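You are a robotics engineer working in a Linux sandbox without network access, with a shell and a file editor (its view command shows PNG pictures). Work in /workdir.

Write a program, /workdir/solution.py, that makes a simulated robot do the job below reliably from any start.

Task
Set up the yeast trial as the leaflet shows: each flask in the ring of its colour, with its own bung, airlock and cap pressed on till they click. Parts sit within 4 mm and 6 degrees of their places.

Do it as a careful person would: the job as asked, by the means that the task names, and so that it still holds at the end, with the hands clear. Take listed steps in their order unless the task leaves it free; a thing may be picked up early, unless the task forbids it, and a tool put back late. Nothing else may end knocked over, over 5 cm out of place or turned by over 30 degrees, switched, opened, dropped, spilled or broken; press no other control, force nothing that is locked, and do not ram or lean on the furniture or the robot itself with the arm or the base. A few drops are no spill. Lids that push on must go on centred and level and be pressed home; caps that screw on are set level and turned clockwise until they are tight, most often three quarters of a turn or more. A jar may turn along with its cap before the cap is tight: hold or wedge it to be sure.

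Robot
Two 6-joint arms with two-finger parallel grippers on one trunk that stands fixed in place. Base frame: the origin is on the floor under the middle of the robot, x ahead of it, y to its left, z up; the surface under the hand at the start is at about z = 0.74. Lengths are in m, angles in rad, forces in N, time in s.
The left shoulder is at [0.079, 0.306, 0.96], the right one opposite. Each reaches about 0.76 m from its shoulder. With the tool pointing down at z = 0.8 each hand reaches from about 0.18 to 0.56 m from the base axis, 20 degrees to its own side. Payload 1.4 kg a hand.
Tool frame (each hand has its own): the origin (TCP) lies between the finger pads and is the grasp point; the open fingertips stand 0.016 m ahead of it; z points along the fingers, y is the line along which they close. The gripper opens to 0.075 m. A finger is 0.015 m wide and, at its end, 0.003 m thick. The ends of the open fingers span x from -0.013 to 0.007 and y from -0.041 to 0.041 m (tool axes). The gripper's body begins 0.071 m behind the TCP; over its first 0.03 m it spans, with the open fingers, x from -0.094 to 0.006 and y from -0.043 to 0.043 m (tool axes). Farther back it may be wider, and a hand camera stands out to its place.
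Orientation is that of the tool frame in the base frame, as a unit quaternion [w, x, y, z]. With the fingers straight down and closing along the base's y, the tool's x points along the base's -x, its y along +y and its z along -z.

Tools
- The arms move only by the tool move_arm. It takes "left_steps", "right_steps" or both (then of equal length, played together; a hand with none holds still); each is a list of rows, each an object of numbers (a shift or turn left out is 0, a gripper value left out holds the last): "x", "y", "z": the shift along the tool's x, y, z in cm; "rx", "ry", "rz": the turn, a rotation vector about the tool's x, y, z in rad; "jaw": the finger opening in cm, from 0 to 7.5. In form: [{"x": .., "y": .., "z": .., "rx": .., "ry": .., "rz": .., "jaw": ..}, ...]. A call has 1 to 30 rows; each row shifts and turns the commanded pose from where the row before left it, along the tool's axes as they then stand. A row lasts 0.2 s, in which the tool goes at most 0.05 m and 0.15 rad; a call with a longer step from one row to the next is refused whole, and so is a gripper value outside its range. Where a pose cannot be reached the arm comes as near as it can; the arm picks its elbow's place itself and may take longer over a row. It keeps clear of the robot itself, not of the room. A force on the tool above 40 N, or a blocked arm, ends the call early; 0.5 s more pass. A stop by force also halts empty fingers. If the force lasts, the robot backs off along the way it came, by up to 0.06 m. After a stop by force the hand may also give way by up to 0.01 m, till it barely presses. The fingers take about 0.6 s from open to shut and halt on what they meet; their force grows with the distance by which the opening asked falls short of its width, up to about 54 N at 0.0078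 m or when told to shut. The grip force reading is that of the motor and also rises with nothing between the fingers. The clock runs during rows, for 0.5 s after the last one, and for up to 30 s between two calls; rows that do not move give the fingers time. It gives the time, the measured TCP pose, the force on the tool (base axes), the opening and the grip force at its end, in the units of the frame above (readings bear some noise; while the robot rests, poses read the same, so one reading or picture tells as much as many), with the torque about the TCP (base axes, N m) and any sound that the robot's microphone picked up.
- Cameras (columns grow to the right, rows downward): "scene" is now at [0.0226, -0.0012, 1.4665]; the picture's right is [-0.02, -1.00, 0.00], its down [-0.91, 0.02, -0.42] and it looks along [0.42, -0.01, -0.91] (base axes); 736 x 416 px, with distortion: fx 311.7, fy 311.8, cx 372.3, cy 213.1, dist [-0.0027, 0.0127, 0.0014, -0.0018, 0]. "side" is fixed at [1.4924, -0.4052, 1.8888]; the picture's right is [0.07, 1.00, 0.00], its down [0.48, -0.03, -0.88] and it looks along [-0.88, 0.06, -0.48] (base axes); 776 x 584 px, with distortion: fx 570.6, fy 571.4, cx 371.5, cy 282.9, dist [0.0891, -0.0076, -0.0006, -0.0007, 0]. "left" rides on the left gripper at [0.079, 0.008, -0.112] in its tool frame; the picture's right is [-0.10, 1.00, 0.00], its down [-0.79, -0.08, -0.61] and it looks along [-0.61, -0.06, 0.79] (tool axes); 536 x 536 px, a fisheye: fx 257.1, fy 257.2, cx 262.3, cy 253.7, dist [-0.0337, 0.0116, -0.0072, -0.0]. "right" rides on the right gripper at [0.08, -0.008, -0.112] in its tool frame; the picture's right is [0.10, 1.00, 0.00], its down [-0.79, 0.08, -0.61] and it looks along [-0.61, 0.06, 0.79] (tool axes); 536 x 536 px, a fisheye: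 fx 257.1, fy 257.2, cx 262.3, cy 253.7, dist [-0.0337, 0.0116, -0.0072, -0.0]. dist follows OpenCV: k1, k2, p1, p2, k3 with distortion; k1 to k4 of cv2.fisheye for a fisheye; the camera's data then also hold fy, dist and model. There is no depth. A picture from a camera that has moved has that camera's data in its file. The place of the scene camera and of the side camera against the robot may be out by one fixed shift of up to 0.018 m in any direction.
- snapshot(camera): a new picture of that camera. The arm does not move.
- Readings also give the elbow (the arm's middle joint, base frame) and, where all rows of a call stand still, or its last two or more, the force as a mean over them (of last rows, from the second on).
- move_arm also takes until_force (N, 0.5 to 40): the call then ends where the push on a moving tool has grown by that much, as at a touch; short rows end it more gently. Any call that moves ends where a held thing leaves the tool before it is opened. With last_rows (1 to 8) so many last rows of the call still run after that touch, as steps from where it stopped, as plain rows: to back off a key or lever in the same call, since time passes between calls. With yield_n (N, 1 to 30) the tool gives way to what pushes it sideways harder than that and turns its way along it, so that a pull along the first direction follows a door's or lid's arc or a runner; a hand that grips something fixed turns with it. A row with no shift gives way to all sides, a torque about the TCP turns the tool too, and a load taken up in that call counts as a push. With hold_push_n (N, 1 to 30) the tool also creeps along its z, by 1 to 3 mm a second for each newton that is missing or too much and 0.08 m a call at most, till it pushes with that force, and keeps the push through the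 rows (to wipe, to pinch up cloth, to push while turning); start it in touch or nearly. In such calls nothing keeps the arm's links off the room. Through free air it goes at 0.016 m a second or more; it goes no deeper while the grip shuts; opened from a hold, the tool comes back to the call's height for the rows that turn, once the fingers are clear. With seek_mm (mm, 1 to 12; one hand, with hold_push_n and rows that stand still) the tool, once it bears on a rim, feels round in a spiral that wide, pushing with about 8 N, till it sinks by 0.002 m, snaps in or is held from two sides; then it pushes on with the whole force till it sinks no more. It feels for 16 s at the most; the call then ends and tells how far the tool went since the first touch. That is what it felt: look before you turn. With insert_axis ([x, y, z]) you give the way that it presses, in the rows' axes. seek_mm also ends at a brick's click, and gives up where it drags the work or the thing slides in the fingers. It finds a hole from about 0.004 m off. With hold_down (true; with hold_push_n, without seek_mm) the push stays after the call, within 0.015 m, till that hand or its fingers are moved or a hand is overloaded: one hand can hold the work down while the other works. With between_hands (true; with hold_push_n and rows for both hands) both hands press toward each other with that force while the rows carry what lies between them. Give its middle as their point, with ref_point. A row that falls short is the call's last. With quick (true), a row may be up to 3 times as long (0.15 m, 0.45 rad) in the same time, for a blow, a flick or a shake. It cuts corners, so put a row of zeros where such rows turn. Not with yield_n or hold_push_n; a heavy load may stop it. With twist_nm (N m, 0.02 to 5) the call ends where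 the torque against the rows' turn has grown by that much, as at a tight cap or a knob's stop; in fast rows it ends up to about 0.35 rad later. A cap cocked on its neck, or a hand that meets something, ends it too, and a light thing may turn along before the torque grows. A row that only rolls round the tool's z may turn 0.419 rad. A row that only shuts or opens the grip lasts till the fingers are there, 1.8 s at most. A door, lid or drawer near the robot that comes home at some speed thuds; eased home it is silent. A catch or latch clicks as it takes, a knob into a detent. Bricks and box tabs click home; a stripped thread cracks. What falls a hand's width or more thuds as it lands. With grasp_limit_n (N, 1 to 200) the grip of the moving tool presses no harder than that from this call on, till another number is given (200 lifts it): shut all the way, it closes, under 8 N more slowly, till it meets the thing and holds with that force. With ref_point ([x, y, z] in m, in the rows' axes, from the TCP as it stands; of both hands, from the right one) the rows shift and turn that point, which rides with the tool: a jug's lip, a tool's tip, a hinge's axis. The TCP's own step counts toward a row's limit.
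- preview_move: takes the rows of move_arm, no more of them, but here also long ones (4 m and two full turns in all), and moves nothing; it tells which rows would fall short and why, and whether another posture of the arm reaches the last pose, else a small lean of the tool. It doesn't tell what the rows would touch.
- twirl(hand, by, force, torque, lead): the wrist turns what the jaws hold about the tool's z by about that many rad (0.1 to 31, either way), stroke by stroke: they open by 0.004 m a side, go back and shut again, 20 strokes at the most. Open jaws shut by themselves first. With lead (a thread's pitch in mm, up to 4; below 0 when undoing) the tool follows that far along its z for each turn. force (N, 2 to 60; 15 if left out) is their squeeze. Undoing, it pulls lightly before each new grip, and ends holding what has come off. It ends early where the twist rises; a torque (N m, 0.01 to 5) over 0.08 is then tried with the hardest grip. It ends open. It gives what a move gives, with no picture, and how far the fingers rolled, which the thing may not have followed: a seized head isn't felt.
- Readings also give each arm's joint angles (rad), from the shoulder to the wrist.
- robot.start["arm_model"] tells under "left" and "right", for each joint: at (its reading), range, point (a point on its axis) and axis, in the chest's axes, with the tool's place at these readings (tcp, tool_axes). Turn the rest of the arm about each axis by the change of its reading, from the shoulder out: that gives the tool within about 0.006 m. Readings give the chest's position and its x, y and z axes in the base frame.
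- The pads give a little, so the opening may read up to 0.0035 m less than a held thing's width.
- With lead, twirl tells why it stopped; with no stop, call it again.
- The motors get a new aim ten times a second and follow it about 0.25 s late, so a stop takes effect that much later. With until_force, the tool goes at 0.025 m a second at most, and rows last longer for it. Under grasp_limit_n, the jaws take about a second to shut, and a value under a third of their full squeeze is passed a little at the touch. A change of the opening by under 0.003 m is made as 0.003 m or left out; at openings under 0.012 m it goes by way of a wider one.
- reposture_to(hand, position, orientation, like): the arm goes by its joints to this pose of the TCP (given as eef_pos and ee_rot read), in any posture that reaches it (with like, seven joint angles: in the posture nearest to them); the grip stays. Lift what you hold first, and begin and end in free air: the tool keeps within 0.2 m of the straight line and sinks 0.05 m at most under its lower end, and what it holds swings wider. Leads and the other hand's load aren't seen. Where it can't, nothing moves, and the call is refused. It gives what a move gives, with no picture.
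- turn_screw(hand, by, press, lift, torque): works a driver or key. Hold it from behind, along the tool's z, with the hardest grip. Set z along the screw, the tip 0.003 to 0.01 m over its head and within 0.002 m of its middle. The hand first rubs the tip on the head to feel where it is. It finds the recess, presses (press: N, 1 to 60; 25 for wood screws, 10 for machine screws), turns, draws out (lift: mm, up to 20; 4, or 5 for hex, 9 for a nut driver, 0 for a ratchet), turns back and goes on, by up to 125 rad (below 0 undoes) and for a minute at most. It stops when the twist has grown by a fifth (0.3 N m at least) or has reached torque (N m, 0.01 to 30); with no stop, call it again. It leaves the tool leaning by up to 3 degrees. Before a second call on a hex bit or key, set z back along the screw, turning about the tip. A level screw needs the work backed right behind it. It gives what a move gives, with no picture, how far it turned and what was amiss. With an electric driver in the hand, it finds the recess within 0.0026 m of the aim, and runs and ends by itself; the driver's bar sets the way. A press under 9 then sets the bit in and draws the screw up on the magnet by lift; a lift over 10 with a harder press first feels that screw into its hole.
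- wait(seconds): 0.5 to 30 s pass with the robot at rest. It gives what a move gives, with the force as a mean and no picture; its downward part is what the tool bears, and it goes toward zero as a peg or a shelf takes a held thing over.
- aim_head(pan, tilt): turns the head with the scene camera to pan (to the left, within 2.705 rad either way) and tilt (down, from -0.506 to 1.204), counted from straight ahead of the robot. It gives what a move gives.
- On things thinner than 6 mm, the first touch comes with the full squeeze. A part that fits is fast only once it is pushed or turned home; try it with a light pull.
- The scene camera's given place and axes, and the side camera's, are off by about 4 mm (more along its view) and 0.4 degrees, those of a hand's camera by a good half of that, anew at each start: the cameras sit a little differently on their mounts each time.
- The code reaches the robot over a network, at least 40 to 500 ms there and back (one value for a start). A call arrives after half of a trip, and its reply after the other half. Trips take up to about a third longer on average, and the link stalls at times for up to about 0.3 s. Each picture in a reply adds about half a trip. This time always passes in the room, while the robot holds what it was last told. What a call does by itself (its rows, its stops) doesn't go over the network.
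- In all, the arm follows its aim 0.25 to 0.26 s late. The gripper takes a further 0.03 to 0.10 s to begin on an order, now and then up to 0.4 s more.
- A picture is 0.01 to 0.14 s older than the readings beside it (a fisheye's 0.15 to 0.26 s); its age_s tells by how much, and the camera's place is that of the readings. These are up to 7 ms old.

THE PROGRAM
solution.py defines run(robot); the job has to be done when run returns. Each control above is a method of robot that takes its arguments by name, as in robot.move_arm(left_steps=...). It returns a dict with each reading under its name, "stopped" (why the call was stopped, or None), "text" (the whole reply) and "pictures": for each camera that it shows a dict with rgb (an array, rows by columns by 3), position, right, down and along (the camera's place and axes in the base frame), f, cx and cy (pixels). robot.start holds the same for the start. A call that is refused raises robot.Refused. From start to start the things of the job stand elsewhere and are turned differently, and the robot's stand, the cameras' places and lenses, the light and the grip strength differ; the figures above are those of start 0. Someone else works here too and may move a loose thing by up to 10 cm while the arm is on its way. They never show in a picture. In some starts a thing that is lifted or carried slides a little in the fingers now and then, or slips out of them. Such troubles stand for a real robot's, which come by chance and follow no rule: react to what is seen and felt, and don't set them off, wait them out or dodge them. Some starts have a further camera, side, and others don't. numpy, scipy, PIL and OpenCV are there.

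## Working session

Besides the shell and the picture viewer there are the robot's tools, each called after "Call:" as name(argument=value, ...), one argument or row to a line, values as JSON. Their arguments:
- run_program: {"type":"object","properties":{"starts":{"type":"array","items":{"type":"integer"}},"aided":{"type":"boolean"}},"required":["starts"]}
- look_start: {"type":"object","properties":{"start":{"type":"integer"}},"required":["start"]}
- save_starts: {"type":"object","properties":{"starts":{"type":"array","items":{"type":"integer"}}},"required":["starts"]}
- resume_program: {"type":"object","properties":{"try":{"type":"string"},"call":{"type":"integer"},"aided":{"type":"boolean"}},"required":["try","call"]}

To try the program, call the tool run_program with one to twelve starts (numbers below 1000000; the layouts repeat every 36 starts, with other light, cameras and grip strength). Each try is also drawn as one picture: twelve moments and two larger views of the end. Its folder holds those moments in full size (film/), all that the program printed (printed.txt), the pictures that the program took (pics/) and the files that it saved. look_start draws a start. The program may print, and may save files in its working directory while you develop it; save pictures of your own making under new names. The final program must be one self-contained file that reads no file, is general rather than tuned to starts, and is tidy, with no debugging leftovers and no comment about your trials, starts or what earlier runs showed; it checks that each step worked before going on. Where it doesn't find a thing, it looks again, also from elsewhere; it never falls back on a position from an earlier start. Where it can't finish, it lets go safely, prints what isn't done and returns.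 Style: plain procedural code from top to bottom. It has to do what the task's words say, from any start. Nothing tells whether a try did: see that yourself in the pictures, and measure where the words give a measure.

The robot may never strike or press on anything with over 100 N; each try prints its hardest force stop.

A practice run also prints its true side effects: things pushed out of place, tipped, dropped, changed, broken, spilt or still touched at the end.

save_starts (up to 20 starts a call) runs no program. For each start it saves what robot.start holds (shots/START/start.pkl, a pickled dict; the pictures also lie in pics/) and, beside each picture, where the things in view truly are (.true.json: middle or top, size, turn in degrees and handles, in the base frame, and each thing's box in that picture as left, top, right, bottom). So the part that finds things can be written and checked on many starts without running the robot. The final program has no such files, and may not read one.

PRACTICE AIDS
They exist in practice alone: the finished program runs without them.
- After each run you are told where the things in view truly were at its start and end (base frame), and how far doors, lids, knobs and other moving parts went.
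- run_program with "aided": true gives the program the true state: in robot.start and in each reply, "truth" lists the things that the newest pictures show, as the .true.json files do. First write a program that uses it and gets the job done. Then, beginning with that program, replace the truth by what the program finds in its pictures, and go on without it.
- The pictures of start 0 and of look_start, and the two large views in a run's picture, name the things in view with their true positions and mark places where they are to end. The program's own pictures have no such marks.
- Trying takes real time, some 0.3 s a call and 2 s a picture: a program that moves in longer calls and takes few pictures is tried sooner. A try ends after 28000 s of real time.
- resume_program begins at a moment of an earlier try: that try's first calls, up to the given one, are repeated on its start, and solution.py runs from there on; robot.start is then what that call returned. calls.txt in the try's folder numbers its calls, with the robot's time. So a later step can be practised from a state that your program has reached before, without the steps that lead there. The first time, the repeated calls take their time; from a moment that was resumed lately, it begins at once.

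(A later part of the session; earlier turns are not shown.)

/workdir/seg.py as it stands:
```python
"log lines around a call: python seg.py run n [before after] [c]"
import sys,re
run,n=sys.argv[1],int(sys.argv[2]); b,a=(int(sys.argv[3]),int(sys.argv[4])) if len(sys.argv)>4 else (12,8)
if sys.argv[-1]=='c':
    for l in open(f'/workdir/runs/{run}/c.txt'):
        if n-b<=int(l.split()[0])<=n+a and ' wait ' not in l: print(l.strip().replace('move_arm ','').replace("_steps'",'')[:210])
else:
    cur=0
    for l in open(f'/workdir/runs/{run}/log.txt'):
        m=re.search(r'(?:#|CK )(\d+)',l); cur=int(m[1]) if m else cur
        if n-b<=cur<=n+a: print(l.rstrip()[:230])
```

Call:
run_program(
  starts=[0,1,4,9,13,18,19,20,21,22,23,24],
  aided=true,
)

```text
start 0: the program ran to its end; ended at 1518 s after 848 calls; force stops 0; side effects: none; picture: runs/023_start0/film.png
truly, at the start (base frame, m): flask carrier middle [0.359, 0.01, 0.755], turned -57.0 degrees; trial flask middle [0.489, 0.365, 0.809], turned 149.0 degrees; trial flask middle [0.471, 0.234, 0.809], turned 74.0 degrees; trial flask middle [0.367, 0.405, 0.809], turned -87.0 degrees; bored bung middle [0.262, 0.412, 0.765], turned -100.0 degrees; airlock middle [0.256, -0.249, 0.765], turned -73.0 degrees; dust cap middle [0.382, -0.398, 0.757], turned -92.0 degrees; bored bung middle [0.3, 0.348, 0.765], turned 79.0 degrees; airlock middle [0.391, -0.199, 0.765], turned -78.0 degrees; dust cap middle [0.34, -0.294, 0.757], turned -112.0 degrees; bored bung middle [0.19, 0.324, 0.755], turned 138.0 degrees; airlock middle [0.222, -0.334, 0.768], turned 37.0 degrees; dust cap middle [0.315, -0.378, 0.757], turned -94.0 degrees; parts board middle [0.374, -0.307, 0.759], turned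 -94.0 degrees; parts board middle [0.391, 0.324, 0.746], turned -87.0 degrees
truly, at the end (base frame, m): flask carrier middle [0.359, 0.01, 0.755], turned -57.0 degrees; trial flask middle [0.31, 0.089, 0.814], turned 30.0 degrees; trial flask middle [0.363, 0.011, 0.814], turned 43.0 degrees; trial flask middle [0.414, -0.066, 0.814], turned 153.0 degrees; bored bung middle [0.311, 0.09, 0.872], turned 173.0 degrees; airlock middle [0.311, 0.09, 0.907], turned -91.0 degrees; dust cap middle [0.311, 0.09, 0.946], turned 38.0 degrees; bored bung middle [0.363, 0.012, 0.872], turned 104.0 degrees; airlock middle [0.363, 0.012, 0.907], turned -133.0 degrees; dust cap middle [0.363, 0.012, 0.946], turned -132.0 degrees; bored bung middle [0.414, -0.066, 0.872], turned 7.0 degrees; airlock middle [0.414, -0.066, 0.907], turned -127.0 degrees; dust cap middle [0.414, -0.066, 0.946], turned 23.0 degrees; parts board middle [0.374, -0.307, 0.759], turned -94.0 degrees; parts board middle [0.391, 0.324, 0.746], turned -87.0 degrees; filter sheet middle [0.425, -0.737, 0.81], turned -90.0 degrees

start 1: the program ran to its end; ended at 1496 s after 898 calls; force stops 0; side effects: none; picture: runs/023_start1/film.png
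truly, at the start (base frame, m): flask carrier middle [0.527, 0.111, 0.755], turned -166.0 degrees; trial flask middle [0.623, 0.442, 0.809], turned 37.0 degrees; trial flask middle [0.48, 0.331, 0.809], turned -92.0 degrees; trial flask middle [0.48, 0.485, 0.809], turned -159.0 degrees; bored bung middle [0.571, 0.338, 0.765], turned 149.0 degrees; airlock middle [0.518, -0.149, 0.765], turned -36.0 degrees; dust cap middle [0.509, -0.305, 0.757], turned 98.0 degrees; bored bung middle [0.366, 0.487, 0.765], turned -18.0 degrees; airlock middle [0.634, -0.214, 0.765], turned -26.0 degrees; dust cap middle [0.512, -0.209, 0.757], turned 67.0 degrees; bored bung middle [0.394, 0.368, 0.765], turned -172.0 degrees; airlock middle [0.669, -0.082, 0.757], turned -3.0 degrees; dust cap middle [0.4, -0.139, 0.757], turned -107.0 degrees; parts board middle [0.524, -0.229, 0.759], turned -93.0 degrees; parts board middle [0.504, 0.412, 0.746], turned -92.0 degrees
truly, at the end (base frame, m): flask carrier middle [0.529, 0.111, 0.755], turned -166.0 degrees; trial flask middle [0.62, 0.13, 0.814], turned 8.0 degrees; trial flask middle [0.531, 0.108, 0.814], turned -96.0 degrees; trial flask middle [0.441, 0.086, 0.814], turned 159.0 degrees; bored bung middle [0.62, 0.13, 0.872], turned 80.0 degrees; airlock middle [0.62, 0.13, 0.907], turned -79.0 degrees; dust cap middle [0.62, 0.13, 0.946], turned 88.0 degrees; bored bung middle [0.53, 0.108, 0.872], turned -38.0 degrees; airlock middle [0.53, 0.108, 0.907], turned 105.0 degrees; dust cap middle [0.53, 0.108, 0.946], turned 176.0 degrees; bored bung middle [0.442, 0.086, 0.872], turned 178.0 degrees; airlock middle [0.442, 0.086, 0.907], turned -49.0 degrees; dust cap middle [0.442, 0.086, 0.946], turned -69.0 degrees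; parts board middle [0.504, 0.412, 0.746], turned -92.0 degrees; parts board middle [0.524, -0.229, 0.759], turned -93.0 degrees

start 4: the program ran to its end; ended at 2576 s after 1620 calls; force stops 0; side effects: none; picture: runs/023_start4/film.png
truly, at the start (base frame, m): flask carrier middle [0.561, 0.122, 0.755], turned 172.0 degrees; trial flask middle [0.614, 0.459, 0.809], turned 134.0 degrees; trial flask middle [0.5, 0.302, 0.809], turned -84.0 degrees; trial flask middle [0.482, 0.465, 0.809], turned -84.0 degrees; bored bung middle [0.507, 0.377, 0.765], turned 53.0 degrees; airlock middle [0.633, -0.355, 0.756], turned -125.0 degrees; dust cap middle [0.651, -0.223, 0.757], turned 104.0 degrees; bored bung middle [0.392, 0.46, 0.765], turned -141.0 degrees; airlock middle [0.64, -0.151, 0.765], turned -15.0 degrees; dust cap middle [0.518, -0.201, 0.757], turned -11.0 degrees; bored bung middle [0.371, 0.386, 0.765], turned -124.0 degrees; airlock middle [0.494, -0.287, 0.765], turned 173.0 degrees; dust cap middle [0.405, -0.286, 0.757], turned -49.0 degrees; parts board middle [0.511, 0.386, 0.746], turned -84.0 degrees; filter sheet middle [0.575, -0.687, 0.81], turned -90.0 degrees; parts board middle [0.53, -0.208, 0.759], turned -83.0 degrees
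truly, at the end (base frame, m): flask carrier middle [0.561, 0.122, 0.755], turned 172.0 degrees; trial flask middle [0.65, 0.1, 0.82], turned 91.0 degrees; trial flask middle [0.562, 0.12, 0.814], turned -132.0 degrees; trial flask middle [0.471, 0.131, 0.814], turned -95.0 degrees; bored bung middle [0.641, 0.083, 0.884], turned -5.0 degrees; airlock middle [0.633, -0.355, 0.756], turned -125.0 degrees; dust cap middle [0.651, -0.223, 0.757], turned 104.0 degrees; bored bung middle [0.562, 0.12, 0.872], turned 157.0 degrees; airlock middle [0.64, -0.151, 0.765], turned -15.0 degrees; dust cap middle [0.518, -0.201, 0.757], turned -11.0 degrees; bored bung middle [0.472, 0.131, 0.872], turned -156.0 degrees; airlock middle [0.494, -0.287, 0.765], turned 173.0 degrees; dust cap middle [0.405, -0.286, 0.757], turned -49.0 degrees; parts board middle [0.511, 0.386, 0.746], turned -84.0 degrees

start 9: the program ran to its end; ended at 1321 s after 716 calls; force stops 0; side effects: none; picture: runs/023_start9/film.png
truly, at the start (base frame, m): flask carrier middle [0.512, -0.104, 0.755], turned 150.0 degrees; trial flask middle [0.651, 0.142, 0.809], turned -24.0 degrees; trial flask middle [0.536, 0.101, 0.809], turned 73.0 degrees; trial flask middle [0.565, 0.236, 0.809], turned 105.0 degrees; bored bung middle [0.499, 0.196, 0.765], turned 18.0 degrees; airlock middle [0.528, -0.361, 0.765], turned -44.0 degrees; dust cap middle [0.673, -0.305, 0.757], turned -117.0 degrees; bored bung middle [0.362, 0.134, 0.756], turned 102.0 degrees; airlock middle [0.522, -0.283, 0.765], turned -92.0 degrees; dust cap middle [0.428, -0.351, 0.757], turned -43.0 degrees; bored bung middle [0.429, 0.137, 0.765], turned -103.0 degrees; airlock middle [0.608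, -0.425, 0.771], turned 156.0 degrees; dust cap middle [0.419, -0.46, 0.757], turned -118.0 degrees; parts board middle [0.544, -0.384, 0.759], turned -92.0 degrees; parts board middle [0.53, 0.194, 0.746], turned -81.0 degrees
truly, at the end (base frame, m): flask carrier middle [0.513, -0.105, 0.755], turned 150.0 degrees; trial flask middle [0.592, -0.154, 0.814], turned -45.0 degrees; trial flask middle [0.513, -0.107, 0.814], turned 72.0 degrees; trial flask middle [0.432, -0.06, 0.814], turned 72.0 degrees; bored bung middle [0.591, -0.155, 0.872], turned 37.0 degrees; airlock middle [0.591, -0.155, 0.907], turned 132.0 degrees; dust cap middle [0.591, -0.155, 0.946], turned -55.0 degrees; bored bung middle [0.513, -0.107, 0.872], turned 161.0 degrees; airlock middle [0.513, -0.107, 0.907], turned -116.0 degrees; dust cap middle [0.513, -0.107, 0.946], turned -23.0 degrees; bored bung middle [0.433, -0.059, 0.872], turned -64.0 degrees; airlock middle [0.433, -0.059, 0.907], turned -163.0 degrees; dust cap middle [0.433, -0.06, 0.946], turned -14.0 degrees; parts board middle [0.544, -0.384, 0.759], turned -92.0 degrees

start 13: the program ran to its end; ended at 1166 s after 803 calls; force stops 0; side effects: none; picture: runs/023_start13/film.png
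truly, at the start (base frame, m): flask carrier middle [0.446, 0.033, 0.755], turned 19.0 degrees; trial flask middle [0.553, 0.407, 0.809], turned 137.0 degrees; trial flask middle [0.433, 0.261, 0.809], turned 97.0 degrees; trial flask middle [0.385, 0.388, 0.809], turned -140.0 degrees; bored bung middle [0.331, 0.549, 0.756], turned -107.0 degrees; airlock middle [0.575, -0.458, 0.756], turned -49.0 degrees; dust cap middle [0.553, -0.235, 0.757], turned -127.0 degrees; bored bung middle [0.312, 0.251, 0.765], turned -4.0 degrees; airlock middle [0.368, -0.215, 0.765], turned 58.0 degrees; dust cap middle [0.306, -0.293, 0.757], turned -18.0 degrees; bored bung middle [0.522, 0.281, 0.765], turned 120.0 degrees; airlock middle [0.582, -0.069, 0.756], turned 41.0 degrees; dust cap middle [0.3, -0.189, 0.757], turned -16.0 degrees; parts board middle [0.438, 0.35, 0.746], turned -93.0 degrees; parts board middle [0.425, -0.229, 0.759], turned -93.0 degrees
truly, at the end (base frame, m): flask carrier middle [0.447, 0.032, 0.755], turned 19.0 degrees; trial flask middle [0.361, 0.004, 0.814], turned 105.0 degrees; trial flask middle [0.445, 0.034, 0.814], turned 127.0 degrees; trial flask middle [0.533, 0.066, 0.814], turned 120.0 degrees; bored bung middle [0.361, 0.005, 0.872], turned 122.0 degrees; airlock middle [0.361, 0.005, 0.907], turned -127.0 degrees; dust cap middle [0.361, 0.005, 0.946], turned -77.0 degrees; bored bung middle [0.444, 0.034, 0.872], turned 57.0 degrees; airlock middle [0.444, 0.034, 0.907], turned 97.0 degrees; dust cap middle [0.444, 0.034, 0.946], turned -48.0 degrees; bored bung middle [0.533, 0.066, 0.872], turned 69.0 degrees; airlock middle [0.533, 0.066, 0.907], turned -72.0 degrees; dust cap middle [0.533, 0.066, 0.946], turned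 54.0 degrees; parts board middle [0.438, 0.35, 0.746], turned -93.0 degrees; filter sheet middle [0.475, -0.687, 0.81], turned -90.0 degrees; parts board middle [0.425, -0.229, 0.759], turned -93.0 degrees

start 18: the program ran to its end; ended at 1338 s after 793 calls; force stops 0; side effects: none; picture: runs/023_start18/film.png
truly, at the start (base frame, m): flask carrier middle [0.478, 0.043, 0.755], turned -153.0 degrees; trial flask middle [0.571, 0.52, 0.809], turned -14.0 degrees; trial flask middle [0.469, 0.419, 0.809], turned -13.0 degrees; trial flask middle [0.471, 0.516, 0.809], turned -94.0 degrees; bored bung middle [0.568, 0.439, 0.765], turned -58.0 degrees; airlock middle [0.519, -0.288, 0.765], turned 128.0 degrees; dust cap middle [0.616, -0.215, 0.757], turned 72.0 degrees; bored bung middle [0.29, 0.507, 0.755], turned -75.0 degrees; airlock middle [0.509, -0.178, 0.765], turned 167.0 degrees; dust cap middle [0.376, -0.135, 0.757], turned -157.0 degrees; bored bung middle [0.613, 0.348, 0.765], turned -61.0 degrees; airlock middle [0.376, -0.517, 0.756], turned -99.0 degrees; dust cap middle [0.405, -0.266, 0.757], turned -180.0 degrees; parts board middle [0.486, 0.433, 0.746], turned -94.0 degrees; parts board middle [0.497, -0.239, 0.759], turned -91.0 degrees
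truly, at the end (base frame, m): flask carrier middle [0.478, 0.043, 0.755], turned -153.0 degrees; trial flask middle [0.561, 0.084, 0.814], turned -54.0 degrees; trial flask middle [0.478, 0.04, 0.814], turned -82.0 degrees; trial flask middle [0.398, -0.003, 0.814], turned 168.0 degrees; bored bung middle [0.56, 0.084, 0.872], turned -137.0 degrees; airlock middle [0.56, 0.084, 0.907], turned 104.0 degrees; dust cap middle [0.56, 0.084, 0.946], turned 102.0 degrees; bored bung middle [0.479, 0.041, 0.872], turned 27.0 degrees; airlock middle [0.479, 0.041, 0.907], turned -145.0 degrees; dust cap middle [0.479, 0.041, 0.946], turned -116.0 degrees; bored bung middle [0.397, -0.003, 0.872], turned -39.0 degrees; airlock middle [0.397, -0.003, 0.907], turned 14.0 degrees; dust cap middle [0.397, -0.003, 0.946], turned -90.0 degrees; parts board middle [0.486, 0.433, 0.746], turned -94.0 degrees; filter sheet middle [0.525, -0.687, 0.81], turned -90.0 degrees; parts board middle [0.497, -0.239, 0.759], turned -91.0 degrees

start 19: the program ran to its end; ended at 1603 s after 918 calls; force stops 0; side effects: none; picture: runs/023_start19/film.png
truly, at the start (base frame, m): flask carrier middle [0.472, -0.062, 0.755], turned -2.0 degrees; trial flask middle [0.585, 0.304, 0.809], turned 128.0 degrees; trial flask middle [0.533, 0.146, 0.809], turned 3.0 degrees; trial flask middle [0.482, 0.265, 0.809], turned 4.0 degrees; bored bung middle [0.302, 0.102, 0.755], turned -107.0 degrees; airlock middle [0.363, -0.478, 0.765], turned -48.0 degrees; dust cap middle [0.354, -0.439, 0.757], turned -48.0 degrees; bored bung middle [0.355, 0.335, 0.765], turned -29.0 degrees; airlock middle [0.389, -0.315, 0.765], turned -80.0 degrees; dust cap middle [0.612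, -0.503, 0.757], turned -86.0 degrees; bored bung middle [0.362, 0.259, 0.765], turned 157.0 degrees; airlock middle [0.51, -0.311, 0.765], turned -100.0 degrees; dust cap middle [0.468, -0.513, 0.757], turned 160.0 degrees; parts board middle [0.488, -0.406, 0.759], turned -96.0 degrees; parts board middle [0.498, 0.24, 0.746], turned -89.0 degrees
truly, at the end (base frame, m): flask carrier middle [0.473, -0.063, 0.755], turned -3.0 degrees; trial flask middle [0.383, -0.055, 0.814], turned 68.0 degrees; trial flask middle [0.474, -0.059, 0.814], turned -17.0 degrees; trial flask middle [0.565, -0.065, 0.814], turned -64.0 degrees; bored bung middle [0.383, -0.056, 0.872], turned 127.0 degrees; airlock middle [0.383, -0.056, 0.907], turned -31.0 degrees; dust cap middle [0.383, -0.056, 0.946], turned -4.0 degrees; bored bung middle [0.474, -0.059, 0.872], turned -37.0 degrees; airlock middle [0.474, -0.059, 0.907], turned 20.0 degrees; dust cap middle [0.474, -0.059, 0.946], turned 15.0 degrees; bored bung middle [0.565, -0.064, 0.872], turned 79.0 degrees; airlock middle [0.565, -0.064, 0.907], turned -52.0 degrees; dust cap middle [0.565, -0.064, 0.946], turned -31.0 degrees; parts board middle [0.488, -0.407, 0.759], turned -96.0 degrees; parts board middle [0.498, 0.24, 0.746], turned -89.0 degrees

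start 20: the program ran to its end; ended at 1551 s after 998 calls; force stops 0; side effects: none; picture: runs/023_start20/film.png
truly, at the start (base frame, m): flask carrier middle [0.594, -0.001, 0.755], turned 78.0 degrees; trial flask middle [0.584, 0.246, 0.809], turned -49.0 degrees; trial flask middle [0.484, 0.227, 0.809], turned -88.0 degrees; trial flask middle [0.565, 0.406, 0.809], turned 1.0 degrees; bored bung middle [0.385, 0.402, 0.765], turned -154.0 degrees; airlock middle [0.65, -0.264, 0.765], turned -139.0 degrees; dust cap middle [0.453, -0.227, 0.757], turned -165.0 degrees; bored bung middle [0.499, 0.341, 0.765], turned 102.0 degrees; airlock middle [0.498, -0.318, 0.765], turned -164.0 degrees; dust cap middle [0.517, -0.399, 0.757], turned 7.0 degrees; bored bung middle [0.448, 0.406, 0.765], turned -83.0 degrees; airlock middle [0.632, -0.463, 0.765], turned 169.0 degrees; dust cap middle [0.421, -0.416, 0.757], turned -128.0 degrees; parts board middle [0.502, 0.309, 0.746], turned -88.0 degrees; parts board middle [0.525, -0.337, 0.759], turned -96.0 degrees
truly, at the end (base frame, m): flask carrier middle [0.596, -0.001, 0.755], turned 78.0 degrees; trial flask middle [0.575, -0.09, 0.814], turned -79.0 degrees; trial flask middle [0.594, -0.001, 0.814], turned -118.0 degrees; trial flask middle [0.613, 0.089, 0.814], turned -18.0 degrees; bored bung middle [0.575, -0.09, 0.872], turned -174.0 degrees; airlock middle [0.575, -0.09, 0.907], turned -114.0 degrees; dust cap middle [0.575, -0.09, 0.946], turned 166.0 degrees; bored bung middle [0.594, -0.001, 0.872], turned -24.0 degrees; airlock middle [0.594, -0.001, 0.907], turned -172.0 degrees; dust cap middle [0.594, -0.001, 0.946], turned -44.0 degrees; bored bung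 middle [0.613, 0.09, 0.872], turned -92.0 degrees; airlock middle [0.613, 0.09, 0.907], turned 94.0 degrees; dust cap middle [0.613, 0.09, 0.946], turned 61.0 degrees; parts board middle [0.502, 0.309, 0.746], turned -88.0 degrees; parts board middle [0.525, -0.337, 0.759], turned -96.0 degrees

start 21: the program ran to its end; ended at 1327 s after 767 calls; force stops 0; side effects: none; picture: runs/023_start21/film.png
truly, at the start (base frame, m): flask carrier middle [0.459, 0.149, 0.755], turned -173.0 degrees; trial flask middle [0.558, 0.406, 0.809], turned 64.0 degrees; trial flask middle [0.42, 0.303, 0.809], turned -100.0 degrees; trial flask middle [0.465, 0.47, 0.809], turned -95.0 degrees; bored bung middle [0.551, 0.295, 0.765], turned 37.0 degrees; airlock middle [0.566, -0.37, 0.765], turned -174.0 degrees; dust cap middle [0.461, -0.359, 0.757], turned 104.0 degrees; bored bung middle [0.375, 0.493, 0.765], turned -64.0 degrees; airlock middle [0.49, -0.209, 0.765], turned -54.0 degrees; dust cap middle [0.365, -0.321, 0.757], turned -30.0 degrees; bored bung middle [0.351, 0.367, 0.765], turned -5.0 degrees; airlock middle [0.44, -0.261, 0.765], turned 85.0 degrees; dust cap middle [0.366, -0.225, 0.757], turned -20.0 degrees; parts board middle [0.474, -0.271, 0.759], turned -98.0 degrees; parts board middle [0.478, 0.386, 0.746], turned -95.0 degrees
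truly, at the end (base frame, m): flask carrier middle [0.459, 0.149, 0.755], turned -173.0 degrees; trial flask middle [0.552, 0.158, 0.814], turned 54.0 degrees; trial flask middle [0.46, 0.145, 0.814], turned -81.0 degrees; trial flask middle [0.37, 0.135, 0.814], turned -106.0 degrees; bored bung middle [0.552, 0.158, 0.872], turned 43.0 degrees; airlock middle [0.552, 0.158, 0.907], turned 70.0 degrees; dust cap middle [0.552, 0.158, 0.946], turned 94.0 degrees; bored bung middle [0.46, 0.145, 0.872], turned -155.0 degrees; airlock middle [0.46, 0.145, 0.907], turned 159.0 degrees; dust cap middle [0.46, 0.145, 0.946], turned -20.0 degrees; bored bung middle [0.37, 0.135, 0.872], turned -26.0 degrees; airlock middle [0.37, 0.135, 0.907], turned -138.0 degrees; dust cap middle [0.37, 0.135, 0.946], turned 39.0 degrees; parts board middle [0.478, 0.386, 0.746], turned -95.0 degrees; parts board middle [0.474, -0.271, 0.759], turned -98.0 degrees; filter sheet middle [0.525, -0.687, 0.81], turned -90.0 degrees

start 22: the program ran to its end; ended at 1043 s after 733 calls; force stops 0; side effects: none; picture: runs/023_start22/film.png
truly, at the start (base frame, m): flask carrier middle [0.505, 0.002, 0.755], turned 6.0 degrees; trial flask middle [0.553, 0.277, 0.809], turned -180.0 degrees; trial flask middle [0.45, 0.245, 0.809], turned -85.0 degrees; trial flask middle [0.435, 0.408, 0.809], turned -85.0 degrees; bored bung middle [0.433, 0.332, 0.765], turned -80.0 degrees; airlock middle [0.604, -0.306, 0.765], turned -160.0 degrees; dust cap middle [0.418, -0.216, 0.757], turned -95.0 degrees; bored bung middle [0.325, 0.405, 0.765], turned -112.0 degrees; airlock middle [0.452, -0.227, 0.765], turned -2.0 degrees; dust cap middle [0.344, -0.195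, 0.757], turned -96.0 degrees; bored bung middle [0.319, 0.338, 0.765], turned -49.0 degrees; airlock middle [0.575, -0.396, 0.765], turned 143.0 degrees; dust cap middle [0.409, -0.281, 0.757], turned -13.0 degrees; parts board middle [0.463, 0.328, 0.746], turned -85.0 degrees; parts board middle [0.466, -0.297, 0.759], turned -95.0 degrees
truly, at the end (base frame, m): flask carrier middle [0.505, 0.002, 0.755], turned 6.0 degrees; trial flask middle [0.414, -0.006, 0.814], turned 149.0 degrees; trial flask middle [0.505, 0.004, 0.814], turned -143.0 degrees; trial flask middle [0.597, 0.013, 0.814], turned -95.0 degrees; bored bung middle [0.414, -0.006, 0.872], turned -132.0 degrees; airlock middle [0.414, -0.006, 0.907], turned -109.0 degrees; dust cap middle [0.414, -0.006, 0.946], turned -124.0 degrees; bored bung middle [0.505, 0.004, 0.872], turned 129.0 degrees; airlock middle [0.505, 0.004, 0.907], turned 131.0 degrees; dust cap middle [0.505, 0.004, 0.946], turned -105.0 degrees; bored bung middle [0.597, 0.014, 0.872], turned -166.0 degrees; airlock middle [0.597, 0.014, 0.907], turned -26.0 degrees; dust cap middle [0.597, 0.014, 0.946], turned 8.0 degrees; parts board middle [0.463, 0.328, 0.746], turned -85.0 degrees; parts board middle [0.466, -0.297, 0.759], turned -95.0 degrees; filter sheet middle [0.525, -0.737, 0.81], turned -90.0 degrees

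start 23: the program ran to its end; ended at 1048 s after 726 calls; force stops 0; side effects: none; picture: runs/023_start23/film.png
truly, at the start (base frame, m): flask carrier middle [0.471, -0.007, 0.755], turned -163.0 degrees; trial flask middle [0.57, 0.349, 0.809], turned 121.0 degrees; trial flask middle [0.469, 0.187, 0.809], turned -101.0 degrees; trial flask middle [0.463, 0.363, 0.809], turned -99.0 degrees; bored bung middle [0.574, 0.241, 0.765], turned -48.0 degrees; airlock middle [0.444, -0.299, 0.765], turned -45.0 degrees; dust cap middle [0.61, -0.318, 0.757], turned 46.0 degrees; bored bung middle [0.579, 0.162, 0.765], turned 142.0 degrees; airlock middle [0.403, -0.423, 0.765], turned -141.0 degrees; dust cap middle [0.458, -0.441, 0.757], turned -175.0 degrees; bored bung middle [0.354, 0.326, 0.765], turned 151.0 degrees; airlock middle [0.406, -0.293, 0.765], turned 123.0 degrees; dust cap middle [0.503, -0.286, 0.757], turned 82.0 degrees; parts board middle [0.469, 0.279, 0.746], turned -99.0 degrees; parts board middle [0.481, -0.375, 0.759], turned -97.0 degrees; filter sheet middle [0.525, -0.787, 0.81], turned -90.0 degrees
truly, at the end (base frame, m): flask carrier middle [0.471, -0.008, 0.755], turned -163.0 degrees; trial flask middle [0.562, 0.015, 0.814], turned 71.0 degrees; trial flask middle [0.473, -0.011, 0.814], turned -163.0 degrees; trial flask middle [0.385, -0.038, 0.814], turned -180.0 degrees; bored bung middle [0.561, 0.016, 0.872], turned -58.0 degrees; airlock middle [0.561, 0.016, 0.907], turned -74.0 degrees; dust cap middle [0.561, 0.016, 0.946], turned 86.0 degrees; bored bung middle [0.473, -0.011, 0.872], turned 160.0 degrees; airlock middle [0.473, -0.011, 0.907], turned 97.0 degrees; dust cap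 middle [0.473, -0.011, 0.946], turned -155.0 degrees; bored bung middle [0.385, -0.037, 0.872], turned 111.0 degrees; airlock middle [0.385, -0.037, 0.907], turned 52.0 degrees; dust cap middle [0.385, -0.037, 0.946], turned 121.0 degrees; parts board middle [0.481, -0.375, 0.759], turned -97.0 degrees; parts board middle [0.469, 0.279, 0.746], turned -99.0 degrees

start 24: the program ran to its end; ended at 1035 s after 683 calls; force stops 1, the hardest at 40 N; side effects: none; picture: runs/023_start24/film.png
truly, at the start (base frame, m): flask carrier middle [0.417, -0.08, 0.755], turned 17.0 degrees; trial flask middle [0.542, 0.212, 0.809], turned 103.0 degrees; trial flask middle [0.413, 0.098, 0.809], turned -92.0 degrees; trial flask middle [0.418, 0.262, 0.809], turned -92.0 degrees; bored bung middle [0.32, 0.292, 0.765], turned 128.0 degrees; airlock middle [0.301, -0.519, 0.765], turned -75.0 degrees; dust cap middle [0.3, -0.314, 0.757], turned -51.0 degrees; bored bung middle [0.575, 0.121, 0.765], turned -174.0 degrees; airlock middle [0.468, -0.273, 0.762], turned 12.0 degrees; dust cap middle [0.422, -0.463, 0.757], turned -177.0 degrees; bored bung middle [0.309, 0.108, 0.765], turned 164.0 degrees; airlock middle [0.429, -0.346, 0.765], turned -1.0 degrees; dust cap middle [0.555, -0.361, 0.757], turned -43.0 degrees; parts board middle [0.425, -0.421, 0.759], turned -95.0 degrees; parts board middle [0.435, 0.18, 0.746], turned -92.0 degrees; rose wine taster middle [0.44, 0.317, 0.559], turned -90.0 degrees
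truly, at the end (base frame, m): flask carrier middle [0.418, -0.08, 0.755], turned 17.0 degrees; trial flask middle [0.329, -0.107, 0.814], turned 49.0 degrees; trial flask middle [0.417, -0.079, 0.814], turned -84.0 degrees; trial flask middle [0.504, -0.051, 0.814], turned -161.0 degrees; bored bung middle [0.329, -0.107, 0.872], turned 159.0 degrees; airlock middle [0.329, -0.107, 0.907], turned -101.0 degrees; dust cap middle [0.329, -0.107, 0.946], turned -21.0 degrees; bored bung middle [0.418, -0.079, 0.872], turned -175.0 degrees; airlock middle [0.418, -0.079, 0.907], turned -68.0 degrees; dust cap middle [0.417, -0.079, 0.946], turned -143.0 degrees; bored bung middle [0.504, -0.051, 0.872], turned 144.0 degrees; airlock middle [0.504, -0.051, 0.907], turned -112.0 degrees; dust cap middle [0.504, -0.051, 0.946], turned -42.0 degrees; parts board middle [0.425, -0.421, 0.759], turned -95.0 degrees; parts board middle [0.435, 0.18, 0.746], turned -92.0 degrees
```

```bash
cd /workdir; python sm.py 023 1300
```

```text
0:  bfL yfL rfL SLIP#156 <@138 the part did not come up> S158 [red flask] rfL ybL <@230 the yellow bung did not click> ybL! rbL S369 [blue bung] bbL~ <@380 the blue bung is not where it was> S392 [blue bung] bbL~ bbL raR baR yaR~ yaL rcR ycR bcR <@791 All three flasks are set up.>
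1:  rfL yfL SLIP#111 <@94 the part did not come up> S113 [yellow flask] yfL bfL rbL ybL bbL raR raL! yaR~ <@491 a straight move is out of reach> yaR~ yaL baR~ <@597 a straight move is out of reach> baR~ baL ycL bcL rcR~ rcL <@839 All three flasks are set up.>
4:  rfL yfL bfL rbL <@201 the red bung is not in its seat> rbL <@251 a straight move is out of reach> ybL bbL rbL <@413 the red flask is not where it was> MOVED#436 flask 7mm S452 [red flask] MISS [red flask, red bung] <@413 a bung was not found> S530 [red flask, red bung] MISS [red bung] <@413 a bung was not found> S606 [red bung] MISS [red bung] <@413 a bung was not found> S684 [red bung] MISS [red bung] <@413 a bung was not found> S762 [red bung] MISS [red bung] <@413 a bung was not found> S840 [red bung] MISS [red bung] <@413 a bung was not found> S918 [red bung] MISS [red bung] <@413 a bung was not found> S996 [red bung] MISS [red bung] <@413 a bung was not found> S1074 [red bung] MISS [red bung] <@413 a bung was not found> S1152 [red bung] MISS [red bung] <@413 a bung was not found> S1230 [red bung] MISS [red bung] <@413 a bung was not found> S1308 [red bung] MISS [red bung] <@413 a bung was not found> S1386 [red bung] MISS [red bung] <@413 a bung was not found> S1464 [red bung] MISS [red bung] <@413 a bung was not found> S1542 [red bung] MISS [red bung] <@413 a bung was not found> <@413 Stopped: too many tries> <@413 Not done: red flask, red bung, red airlock, yellow airlock, blue airlock, red cap, yellow cap, blue cap>
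9:  rfL yfL bfL rbR ybR bbR raR(nw) yaR MOVED#435 airlock 8mm baR rcR ycR bcR MOVED#649 cap 33mm MOVED#650 cap 31mm <@646 the blue cap is not where it was> S652 [blue cap] bcR <@662 All three flasks are set up.>
13:  bfL yfL rfL bbL ybL rbL yaL raR~ raL SHORT#501 <@452 the red airlock did not click> raL! baR~ baL bcL ycL rcR <@747 All three flasks are set up.>
18:  rfL MOVED#41 flask 41mm S85 [blue flask] yfL bfL rbL bbL <@246 the blue bung did not click> bbL! ybL raR~ raL baR yaR rcR rcL! ycL bcR <@734 All three flasks are set up.>
19:  bfL SLIP#57 <@39 the blue flask was not carried all the way> S59 [blue flask] bfL yfL rfL bbR ybL rbR baR thud#509 <@395 the blue airlock is not where it was> S513 [blue airlock] yaR baR raR~ raR bcR ycR MOVED#804 board 99mm rcR <@861 All three flasks are set up.>
20:  rfL yfL MOVED#97 flask 40mm MOVED#98 flask 20mm <@94 the yellow flask is not where it was> S100 [yellow flask] yfL SLIP#127 <@110 the part did not come up> S129 [yellow flask] yfL SLIP#161 <@139 the yellow flask was not carried all the way> S163 [yellow flask] yfL bfL rbL <@293 no free way for the right arm> ybL bbL <@353 the blue bung did not click> bbL! rbL MOVED#442 board 135mm <@438 the red bung is not in its seat> rbR baR~ MOVED#564 airlock 6mm baL yaR raR~ raR ycR rcR bcR~ bcL <@939 All three flasks are set up.>
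21:  rfL yfL bfL rbL ybL bbL yaR baR raR raL! ycR bcL rcR rcL! <@741 All three flasks are set up.>
22:  bfL yfL rfL bbL ybL rbL baR yaR raR bcL ycL rcR <@680 All three flasks are set up.>
23:  rfL yfL MOVED#93 flask 58mm MOVED#94 flask 28mm <@90 the yellow flask is not where it was> S96 [yellow flask] yfL bfL rbL MOVED#213 board 116mm ybL bbL yaR baR raR rcR ycR bcR <@668 All three flasks are set up.>
24:  bfL yfL rfL bbR ybL FORCE#285 rbR baR yaR raR bcR MOVED#526 board 115mm ycR rcR <@632 All three flasks are set up.>
```

```bash
cd /workdir; python seg.py 023_start4 250 42 45 | cut -c1-170; python seg.py 023_start4 432 20 20 | cut -c1-170;  python seg.py 023_start4 238 8 10 c | cut -c1-150
```

```text
  look#209 l br101/0.98 [0.0mm 0.0d] ([0.507, 0.377, 0.765], 0)
  look#212 l br114/0.82 [0.0mm 0.0d] ([0.507, 0.377, 0.765], 0)
  grasped 0.0312 10.2 [2.2 0.  0. ]
  look#220 l br85/0.74 [0.7mm 0.2d] ([0.507, 0.377, 0.803], 0)
  look#223 l fr58/0.93 br85/0.68 [0.3mm 0.2d] [0.8mm 0.1d] ([0.658, 0.111, 0.917], 1)
  look#227 r fr56/1.00 br48/0.96 [0.2mm 0.4d] [0.7mm 0.0d] ([0.653, 0.107, 0.892], 2)
  look#229 l fr62/0.97 br56/1.00 [0.6mm 0.3d] [0.1mm 0.1d] ([0.653, 0.107, 0.892], 2)
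  look#231 r fr56/1.00 br47/0.94 [0.1mm 0.1d] [0.1mm 0.0d] ([0.653, 0.107, 0.892], 2)
  lower from [ 0.4 -0.3 21.5 -0.1  0. ]
  lowered 10.9 [ 1.6 -0.3 10.9 -0.5  0. ]
  look#247 r fr44/1.00 br57/0.35 [9.6mm 2.4d] [1.1mm 0.0d] ([0.65, 0.107, 0.88], 33)
  look#249 l fr48/0.94 br52/0.90 [4.5mm 13.9d] [1.4mm 0.0d] ([0.65, 0.107, 0.88], 33)
PRINT Trying again: the red bung is not in its seat
CK 251
== red bung left gam 70 cost 1.4 gap 51   t=359.2
  look#255 l br57/0.60 [3.3mm 1.6d] ([0.65, 0.107, 0.88], 33)
  look#258 l br67/0.73 [0.5mm 0.8d] ([0.65, 0.107, 0.88], 33)
  look#261 l br72/0.47 [0.3mm 0.8d] ([0.65, 0.107, 0.88], 33)
  grasped 0.0322 11.5 [ 0.1  0.  -0.4]
  look#269 l br95/0.48 [1.9mm 2.2d] ([0.651, 0.106, 0.918], 33)
  look#272 l fr74/1.00 br94/0.51 [0.5mm 0.2d] [2.2mm 0.1d] ([0.653, 0.101, 0.922], 19)
  look#277 r fr42/0.93 br28/1.00 [0.7mm 15.5d] [0.7mm 0.0d] ([0.652, 0.101, 0.902], 19)
  look#279 l fr80/0.99 br90/0.98 [2.4mm 5.4d] [0.7mm 0.0d] ([0.652, 0.101, 0.901], 19)
PRINT Trying again: a straight move is out of reach
  lower from [ -3.5  -0.8  20.2 -16.7  -5.6]
  lowered -2.4 [ -0.4  -1.3   5.1 -16.6  -5.6]
  look#413 l fb12/0.67 bb37/1.00 [0.6mm 0.1d] [0.5mm 0.0d] ([0.471, 0.131, 0.872], 0)
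  done True [ 0.   0.1 -0.6  0.  -0.1] ([0.471, 0.131, 0.872], 0)
CK 413
== red bung left gam 65 cost 1.5 gap 51   t=605.2
  look#419 l br56/0.62 [0.1mm 0.2d] ([0.652, 0.106, 0.878], 16)
  look#422 l br57/0.88 [0.1mm 0.4d] ([0.652, 0.106, 0.878], 16)
  look#425 l br67/0.82 [0.1mm 0.3d] ([0.652, 0.106, 0.878], 16)
  grasped 0.0324 9.6 [-0.6 -0.  -0.6]
  look#432 l fr68/0.01 br78/0.72 [0.7mm 0.2d] ([0.643, 0.109, 0.893], 12)
  look#435 l fr74/0.04 br83/0.59 [0.5mm 0.6d] [0.4mm 0.0d] ([0.655, 0.107, 0.914], 1)
PRINT Trying again: the red flask is not where it was
MOVED#436 trial flask 7mm [0.658, 0.115, 0.846] tilt 3
  lower from [ -1.8  -2.9  23.  -16.9  -4.8]
  lowered 15.7 [ -1.9  -3.2  21.3 -16.5  -4.8]
  look#451 l fr55/0.00 br72/0.43 [10.0mm 2.7d] ([0.641, 0.083, 0.884], 27)
SEARCH 452 ['red flask']
  missing ['red flask', 'red bung']
PRINT Trying again: a bung was not found
SEARCH 530 ['red flask', 'red bung']
  missing ['red bung']
PRINT Trying again: a bung was not found
SEARCH 606 ['red bung']
  missing ['red bung']
PRINT Trying again: a bung was not found
SEARCH 684 ['red bung']
  missing ['red bung']
PRINT Trying again: a bung was not found
SEARCH 762 ['red bung']
  missing ['red bung']
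PRINT Trying again: a bung was not found
SEARCH 840 ['red bung']
  missing ['red bung']
PRINT Trying again: a bung was not found
SEARCH 918 ['red bung']
  missing ['red bung']
PRINT Trying again: a bung was not found
SEARCH 996 ['red bung']
  missing ['red bung']
PRINT Trying again: a bung was not found
SEARCH 1074 ['red bung']
  missing ['red bung']
PRINT Trying again: a bung was not found
SEARCH 1152 ['red bung']
  missing ['red bung']
PRINT Trying again: a bung was not found
SEARCH 1230 ['red bung']
  missing ['red bung']
PRINT Trying again: a bung was not found
SEARCH 1308 ['red bung']
  missing ['red bung']
PRINT Trying again: a bung was not found
SEARCH 1386 ['red bung']
  missing ['red bung']
PRINT Trying again: a bung was not found
SEARCH 1464 ['red bung']
  missing ['red bung']
PRINT Trying again: a bung was not found
SEARCH 1542 ['red bung']
  missing ['red bung']
PRINT Trying again: a bung was not found
PRINT Stopped: too many tries
PRINT Not done: red flask, red bung, red airlock, yellow airlock, blue airlock, red cap, yellow cap, blue cap
232 {'left: 2} 330.4 l [0.6474, 0.1115, 0.9124] g0.033 f19.4 F[3.2, 0.0, 0.9] []
233 {'left: 2} 331.4 l [0.6482, 0.1132, 0.9119] g0.033 f18.9 F[-5.4, 0.9, -0.2] []
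234 {'left: 2} 332.4 l [0.649, 0.1119, 0.9131] g0.033 f19.3 F[-2.9, 1.5, -1.2] []
235 {'left: 3} 333.6 l [0.6476, 0.1127, 0.9067] g0.033 f18.5 F[3.7, -1.2, 0.1] []
236 {'left: 3} 334.8 l [0.6495, 0.1127, 0.9082] g0.033 f19.3 F[-5.0, 1.5, -0.7] []
237 {'left: 3} 336.1 l [0.65, 0.1135, 0.9058] g0.033 f19.1 F[-15.0, 3.8, -1.9] []
238 {'left: 3} 337.4 l [0.65, 0.1121, 0.9038] g0.033 f18.7 F[-1.9, 0.6, 0.4] []
239 {'left: 3} 338.6 l [0.6504, 0.1108, 0.9034] g0.033 f18.6 F[2.2, -0.3, 1.2] []
240 {'left: 3} 339.8 l [0.6498, 0.1107, 0.9032] g0.033 f19.0 F[7.3, -2.3, 3.0] []
241 {'left: 3} 341.1 l [0.65, 0.111, 0.9029] g0.033 f18.7 F[-2.8, 1.0, 1.6] []
242 {'left: 3} 342.3 l [0.6502, 0.1117, 0.9024] g0.033 f19.4 F[-1.5, 0.1, 0.8] []
243 {'left: 3} 343.5 l [0.6506, 0.1121, 0.9038] g0.033 f18.5 F[-6.8, 1.2, -1.2] []
244 {'left: 4} 345.1 l [0.6518, 0.1112, 0.9047] g0.051 f0.0 F[1.1, -0.1, 0.6] []
245 {'left: 6} 347.0 l [0.6159, 0.1235, 0.9335] g0.051 f0.1 F[4.5, -0.7, 0.1] []
```

```bash
cd /workdir; python seg.py 023_start20 305 12 25 | cut -c1-170 | tail -12; python seg.py 023_start20 470 10 22 | cut -c1-170; echo; python seg.py 023_start19 455 62 58 | cut -c1-170; grep -h -E 'give|pressed' runs/023_start4/log.txt runs/021_start4/log.txt | head -12
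```

```text
  look#301 l by93/0.73 [0.0mm 0.0d] ([0.499, 0.341, 0.765], 0)
  look#304 l by103/0.79 [0.0mm 0.0d] ([0.499, 0.341, 0.765], 0)
  look#307 l by117/0.53 [0.0mm 0.1d] ([0.499, 0.341, 0.765], 0)
  grasped 0.0309 11.3 [ 2.4  0.  -1. ]
  look#314 l by91/0.60 [0.7mm 0.4d] ([0.499, 0.342, 0.804], 1)
  look#317 l fy66/0.95 by91/0.58 [0.2mm 0.2d] [1.1mm 0.0d] ([0.593, 0.002, 0.912], 2)
  look#321 r fy48/0.92 by61/0.84 [0.9mm 0.1d] [0.2mm 0.0d] ([0.59, -0.002, 0.896], 1)
  look#323 l fy68/0.97 by86/0.93 [0.6mm 0.3d] [0.1mm 0.0d] ([0.59, -0.002, 0.896], 1)
  look#330 r fy48/0.92 by58/0.84 [0.0mm 0.0d] [0.1mm 0.0d] ([0.593, -0.002, 0.895], 1)
  lower from [ 0.3 -0.5 22.4 -0.3 -0.2]
  lowered 10.5 [ 1.  -1.1 10.5 -0.4  0.4]
  give 9.1
  look#462 r fr54/0.93 br29/1.00 [0.1mm 0.1d] [0.2mm 0.0d] ([0.57, -0.089, 0.892], 1)
  look#464 l fr68/0.94 br62/1.00 [0.9mm 0.3d] [0.1mm 0.0d] ([0.569, -0.089, 0.892], 1)
  look#471 r fr54/0.91 br54/0.89 [0.0mm 0.0d] [0.0mm 0.0d] ([0.575, -0.091, 0.899], 1)
  lower from [ 0.3  0.4 23.2  0.  -0.1]
  lowered 10.7 [ 0.9 -0.7 10.7 -0.3  0.2]
  look#489 r fr44/0.95 br56/0.41 [8.6mm 3.7d] [1.7mm 0.0d] ([0.57, -0.091, 0.88], 33)
  look#491 l fr49/0.90 br51/0.88 [2.7mm 17.4d] [0.3mm 0.0d] ([0.57, -0.091, 0.88], 33)
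PRINT Trying again: the red bung is not in its seat

  look#393 l fr38/0.95 br30/0.83 [1.3mm 0.2d] [0.6mm 0.1d] ([0.383, -0.055, 0.872], 0)
  look#395 r fr53/0.91 br37/0.86 [0.3mm 0.1d] [0.6mm 0.1d] ([0.383, -0.055, 0.872], 0)
  done True [ 0.2 -0.1 -1.4 -0.   0.1] ([0.383, -0.055, 0.872], 0)
CK 395
== blue airlock right gam 90 cost 1.7 gap 50   t=678.3
  look#400 r ab128/0.55 [0.2mm 0.0d] ([0.51, -0.311, 0.765], 90)
  look#403 r ab137/0.42 [0.1mm 0.1d] ([0.51, -0.311, 0.765], 90)
  look#406 r ab153/0.41 [0.0mm 0.0d] ([0.51, -0.311, 0.765], 90)
  grasped 0.03 27.4 [-0.1 -0.  -2. ]
  look#413 r ab110/0.29 [0.0mm 0.0d] ([0.509, -0.31, 0.803], 90)
  look#416 r bb60/0.88 ab110/0.32 [0.0mm 0.0d] [1.1mm 0.2d] ([0.559, -0.065, 0.989], 179)
  look#420 l bb36/1.00 ab82/0.28 [0.0mm 0.0d] [0.7mm 0.0d] ([0.561, -0.064, 0.978], 178)
  look#422 r bb60/0.80 ab109/0.38 [1.9mm 0.7d] [0.1mm 0.1d] ([0.561, -0.064, 0.978], 178)
  look#429 l bb36/1.00 ab92/0.38 [0.8mm 0.8d] [0.4mm 0.0d] ([0.564, -0.067, 0.974], 177)
  lower from [ 0.1 -0.1 28.8  0.1  0.2]
  lowered -6.5 [ 0.1  0.1 -6.5  0.2  0.1]
  look#443 l bb36/1.00 ab91/0.41 [2.4mm 2.8d] [0.6mm 0.0d] ([0.565, -0.065, 0.978], 179)
  look#445 r bb60/0.95 ab109/0.27 [1.0mm 0.0d] [0.3mm 0.1d] ([0.565, -0.065, 0.979], 179)
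  look#451 l bb32/1.00 ab91/0.40 [0.6mm 2.5d] [0.0mm 0.0d] ([0.561, -0.063, 0.971], 177)
  lower from [-1.5  1.4 29.   0.5 -0. ]
  lowered -6.3 [-0.9  0.9 -6.3  0.2  0.1]
  look#470 l bb36/1.00 ab93/0.33 [0.0mm 0.0d] [0.3mm 0.0d] ([0.561, -0.062, 0.98], 175)
  look#472 r bb60/0.92 ab108/0.34 [0.6mm 0.0d] [0.4mm 0.1d] ([0.561, -0.062, 0.98], 175)
  look#477 l bb36/1.00 ab85/0.36 [11.3mm 6.6d] [0.1mm 0.0d] ([0.561, -0.065, 0.973], 174)
  lower from [ 0.2 -2.5 31.  -0.6 -0.1]
  lowered -5.5 [ 0.3 -0.4 -5.5 -1.2  0. ]
  give 7.4
  pressed False Fmax 4.3 calls 9 gap 0.03 [-5.5  0.2 -5.2  0.8  0.8]
  #509 move_arm ['heard: thud']
  look#511 l bb20/1.00 ab81/0.00 [1.1mm 0.0d] [1.1mm 0.0d] ([0.47, -0.25, 0.756], 91)
PRINT Trying again: the blue airlock is not where it was
SEARCH 513 ['blue airlock']
  missing []
  give 6.4
  pressed True Fmax 4.8 calls 7 gap 0.032 [ 0.6 -0.7 -0.4 -0.2 -0.5]
  give 3.8
  pressed True Fmax 6.0 calls 7 gap 0.0326 [ 1.2 -0.5 -1.1  0.3  0.1]
  give 9.2
  pressed True Fmax 4.9 calls 7 gap 0.0316 [-0.1  0.2 -0.9  0.2 -0.2]
  give 6.5
  pressed True Fmax 5.1 calls 7 gap 0.032 [ 0.2 -1.3 -0.6 -0.9  0.1]
  give 3.9
  pressed True Fmax 4.9 calls 7 gap 0.0316 [ 0.8 -0.9  0.  -1.  -0.5]
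  give 8.5
  pressed True Fmax 3.6 calls 6 gap 0.0312 [ 0.1 -0.7  0.   0.3 -0.4]
```

```bash
cd /workdir; python seg.py 023_start1 510 20 16 | cut -c1-170; python seg.py 023_start1 612 16 16 | cut -c1-170; for x in "023_start0 230" "023_start13 452" "023_start18 246" "023_start20 353"; do set -- $x; python seg.py $1 $(($2+30)) 30 30 | grep -A5 -E 'lowered' | head -7| cut -c1-190; done
```

```text
  look#491 l br26/0.96 ar89/0.92 [0.4mm 0.2d] [0.3mm 0.1d] ([0.619, 0.13, 0.907], 0)
  done True [-0.1  0.1 -0.  -0.1  0.1] ([0.619, 0.13, 0.907], 0)
CK 491
== yellow airlock right gam 130 cost 3.7 gap 40 PARK  t=780.7
  look#496 r ay125/0.70 [1.2mm 3.2d] ([0.634, -0.214, 0.765], 91)
  look#499 r ay129/0.57 [0.5mm 0.3d] ([0.634, -0.214, 0.765], 91)
  look#502 r ay122/0.74 [2.3mm 11.8d] ([0.634, -0.214, 0.765], 91)
PRINT Trying again: a straight move is out of reach
CK 506
== yellow airlock right gam 130 cost 5.8 gap 40 PARK  t=817.3
  look#510 r ay130/0.83 [2.4mm 10.0d] ([0.633, -0.214, 0.765], 91)
  look#513 r ay122/0.61 [2.5mm 1.2d] ([0.633, -0.214, 0.765], 91)
  look#516 r ay136/0.55 [0.6mm 0.1d] ([0.633, -0.214, 0.765], 91)
  grasped 0.0309 27.6 [-0.2 -0.   0. ]
  look#524 r ay109/0.70 [1.1mm 0.7d] ([0.632, -0.215, 0.804], 91)
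  lower from [-148.4   85.9 -142.3   28.4   49.9]
  lowered 0.9 [-145.6   90.8 -148.8   28.5   49.8]
  look#597 l by36/0.69 ay104/0.62 [0.2mm 0.1d] [0.2mm 0.0d] ([0.53, 0.108, 0.907], 0)
  done True [-0.4  0.4  0.5 -0.   0.1] ([0.53, 0.108, 0.907], 0)
CK 597
== blue airlock right gam 135 cost 5.8 gap 40 PARK  t=968.8
  look#602 r ab109/0.50 [0.1mm 0.0d] ([0.669, -0.082, 0.757], 92)
  look#605 r ab110/0.37 [0.0mm 0.2d] ([0.669, -0.082, 0.757], 92)
  look#608 r ab118/0.69 [3.0mm 8.2d] ([0.669, -0.082, 0.757], 92)
PRINT Trying again: a straight move is out of reach
CK 612
== blue airlock right gam 115 cost 8.6 gap 40 PARK  t=1006.4
  look#616 r ab126/0.81 [1.6mm 9.2d] ([0.669, -0.082, 0.757], 92)
  look#619 r ab130/0.62 [1.7mm 0.8d] ([0.669, -0.082, 0.757], 92)
  look#622 r ay25/0.00 ab131/0.47 [0.5mm 0.3d] ([0.669, -0.082, 0.757], 92)
  grasped 0.0309 25.9 [0.1 0.  0.7]
  lowered 10.2 [ 0.6 -0.4 10.2 -0.3  0.3]
  give 3.7
  pressed False Fmax 4.9 calls 9 gap 0.032 [-1.6  0.7 -2.   0.6 -0.1]
  look#287 r fy37/0.89 by34/0.88 [3.6mm 2.1d] [0.2mm 0.0d] ([0.362, 0.011, 0.874], 2)
  look#289 l fy12/1.00 by41/0.93 [1.6mm 1.1d] [0.3mm 0.0d] ([0.362, 0.011, 0.874], 2)
PRINT Trying again: the yellow bung did not click
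  lowered 1.2 [ 1.7 -1.   1.2 -0.7  0.5]
  give 6.4
  #501 move_arm ["left hand out of reach, approached as far as the arm can: row 4 (row 4: the arm would meet the robot's body; short by 0.015 m and 0.052 rad)"]
  pressed False Fmax 12.1 calls 6 gap 0.0312 [ 0.1 -0.6  1.7 -0.7  0.2]
  look#507 r br23/1.00 ar85/0.95 [1.3mm 0.7d] [0.9mm 0.0d] ([0.361, 0.005, 0.908], 0)
  look#509 l br32/0.97 ar90/0.98 [0.6mm 0.2d] [0.7mm 0.1d] ([0.361, 0.005, 0.908], 0)
  lowered 9.9 [ 0.3  0.3  9.9 -0.3  0.1]
  give 4.6
  pressed False Fmax 7.4 calls 9 gap 0.0331 [-1.1 -0.3  1.1 -0.1 -0.2]
  look#301 r fb34/0.88 bb32/1.00 [0.9mm 0.7d] [0.5mm 0.0d] ([0.397, -0.003, 0.873], 1)
  look#303 l fb39/0.72 bb41/1.00 [0.2mm 0.8d] [0.5mm 0.1d] ([0.397, -0.003, 0.873], 1)
PRINT Trying again: the blue bung did not click
  lowered 6.2 [ 1.9 -0.6  6.2 -0.3  0.1]
  give 8.6
  pressed False Fmax 7.2 calls 9 gap 0.033 [-0.  -0.8  1.8  0.1  0.2]
  look#410 r fb24/0.96 bb32/1.00 [1.0mm 0.4d] [1.6mm 0.0d] ([0.612, 0.09, 0.874], 1)
  look#412 l fb42/0.81 bb42/0.98 [0.9mm 0.2d] [0.7mm 0.0d] ([0.612, 0.09, 0.874], 1)
PRINT Trying again: the blue bung did not click
```

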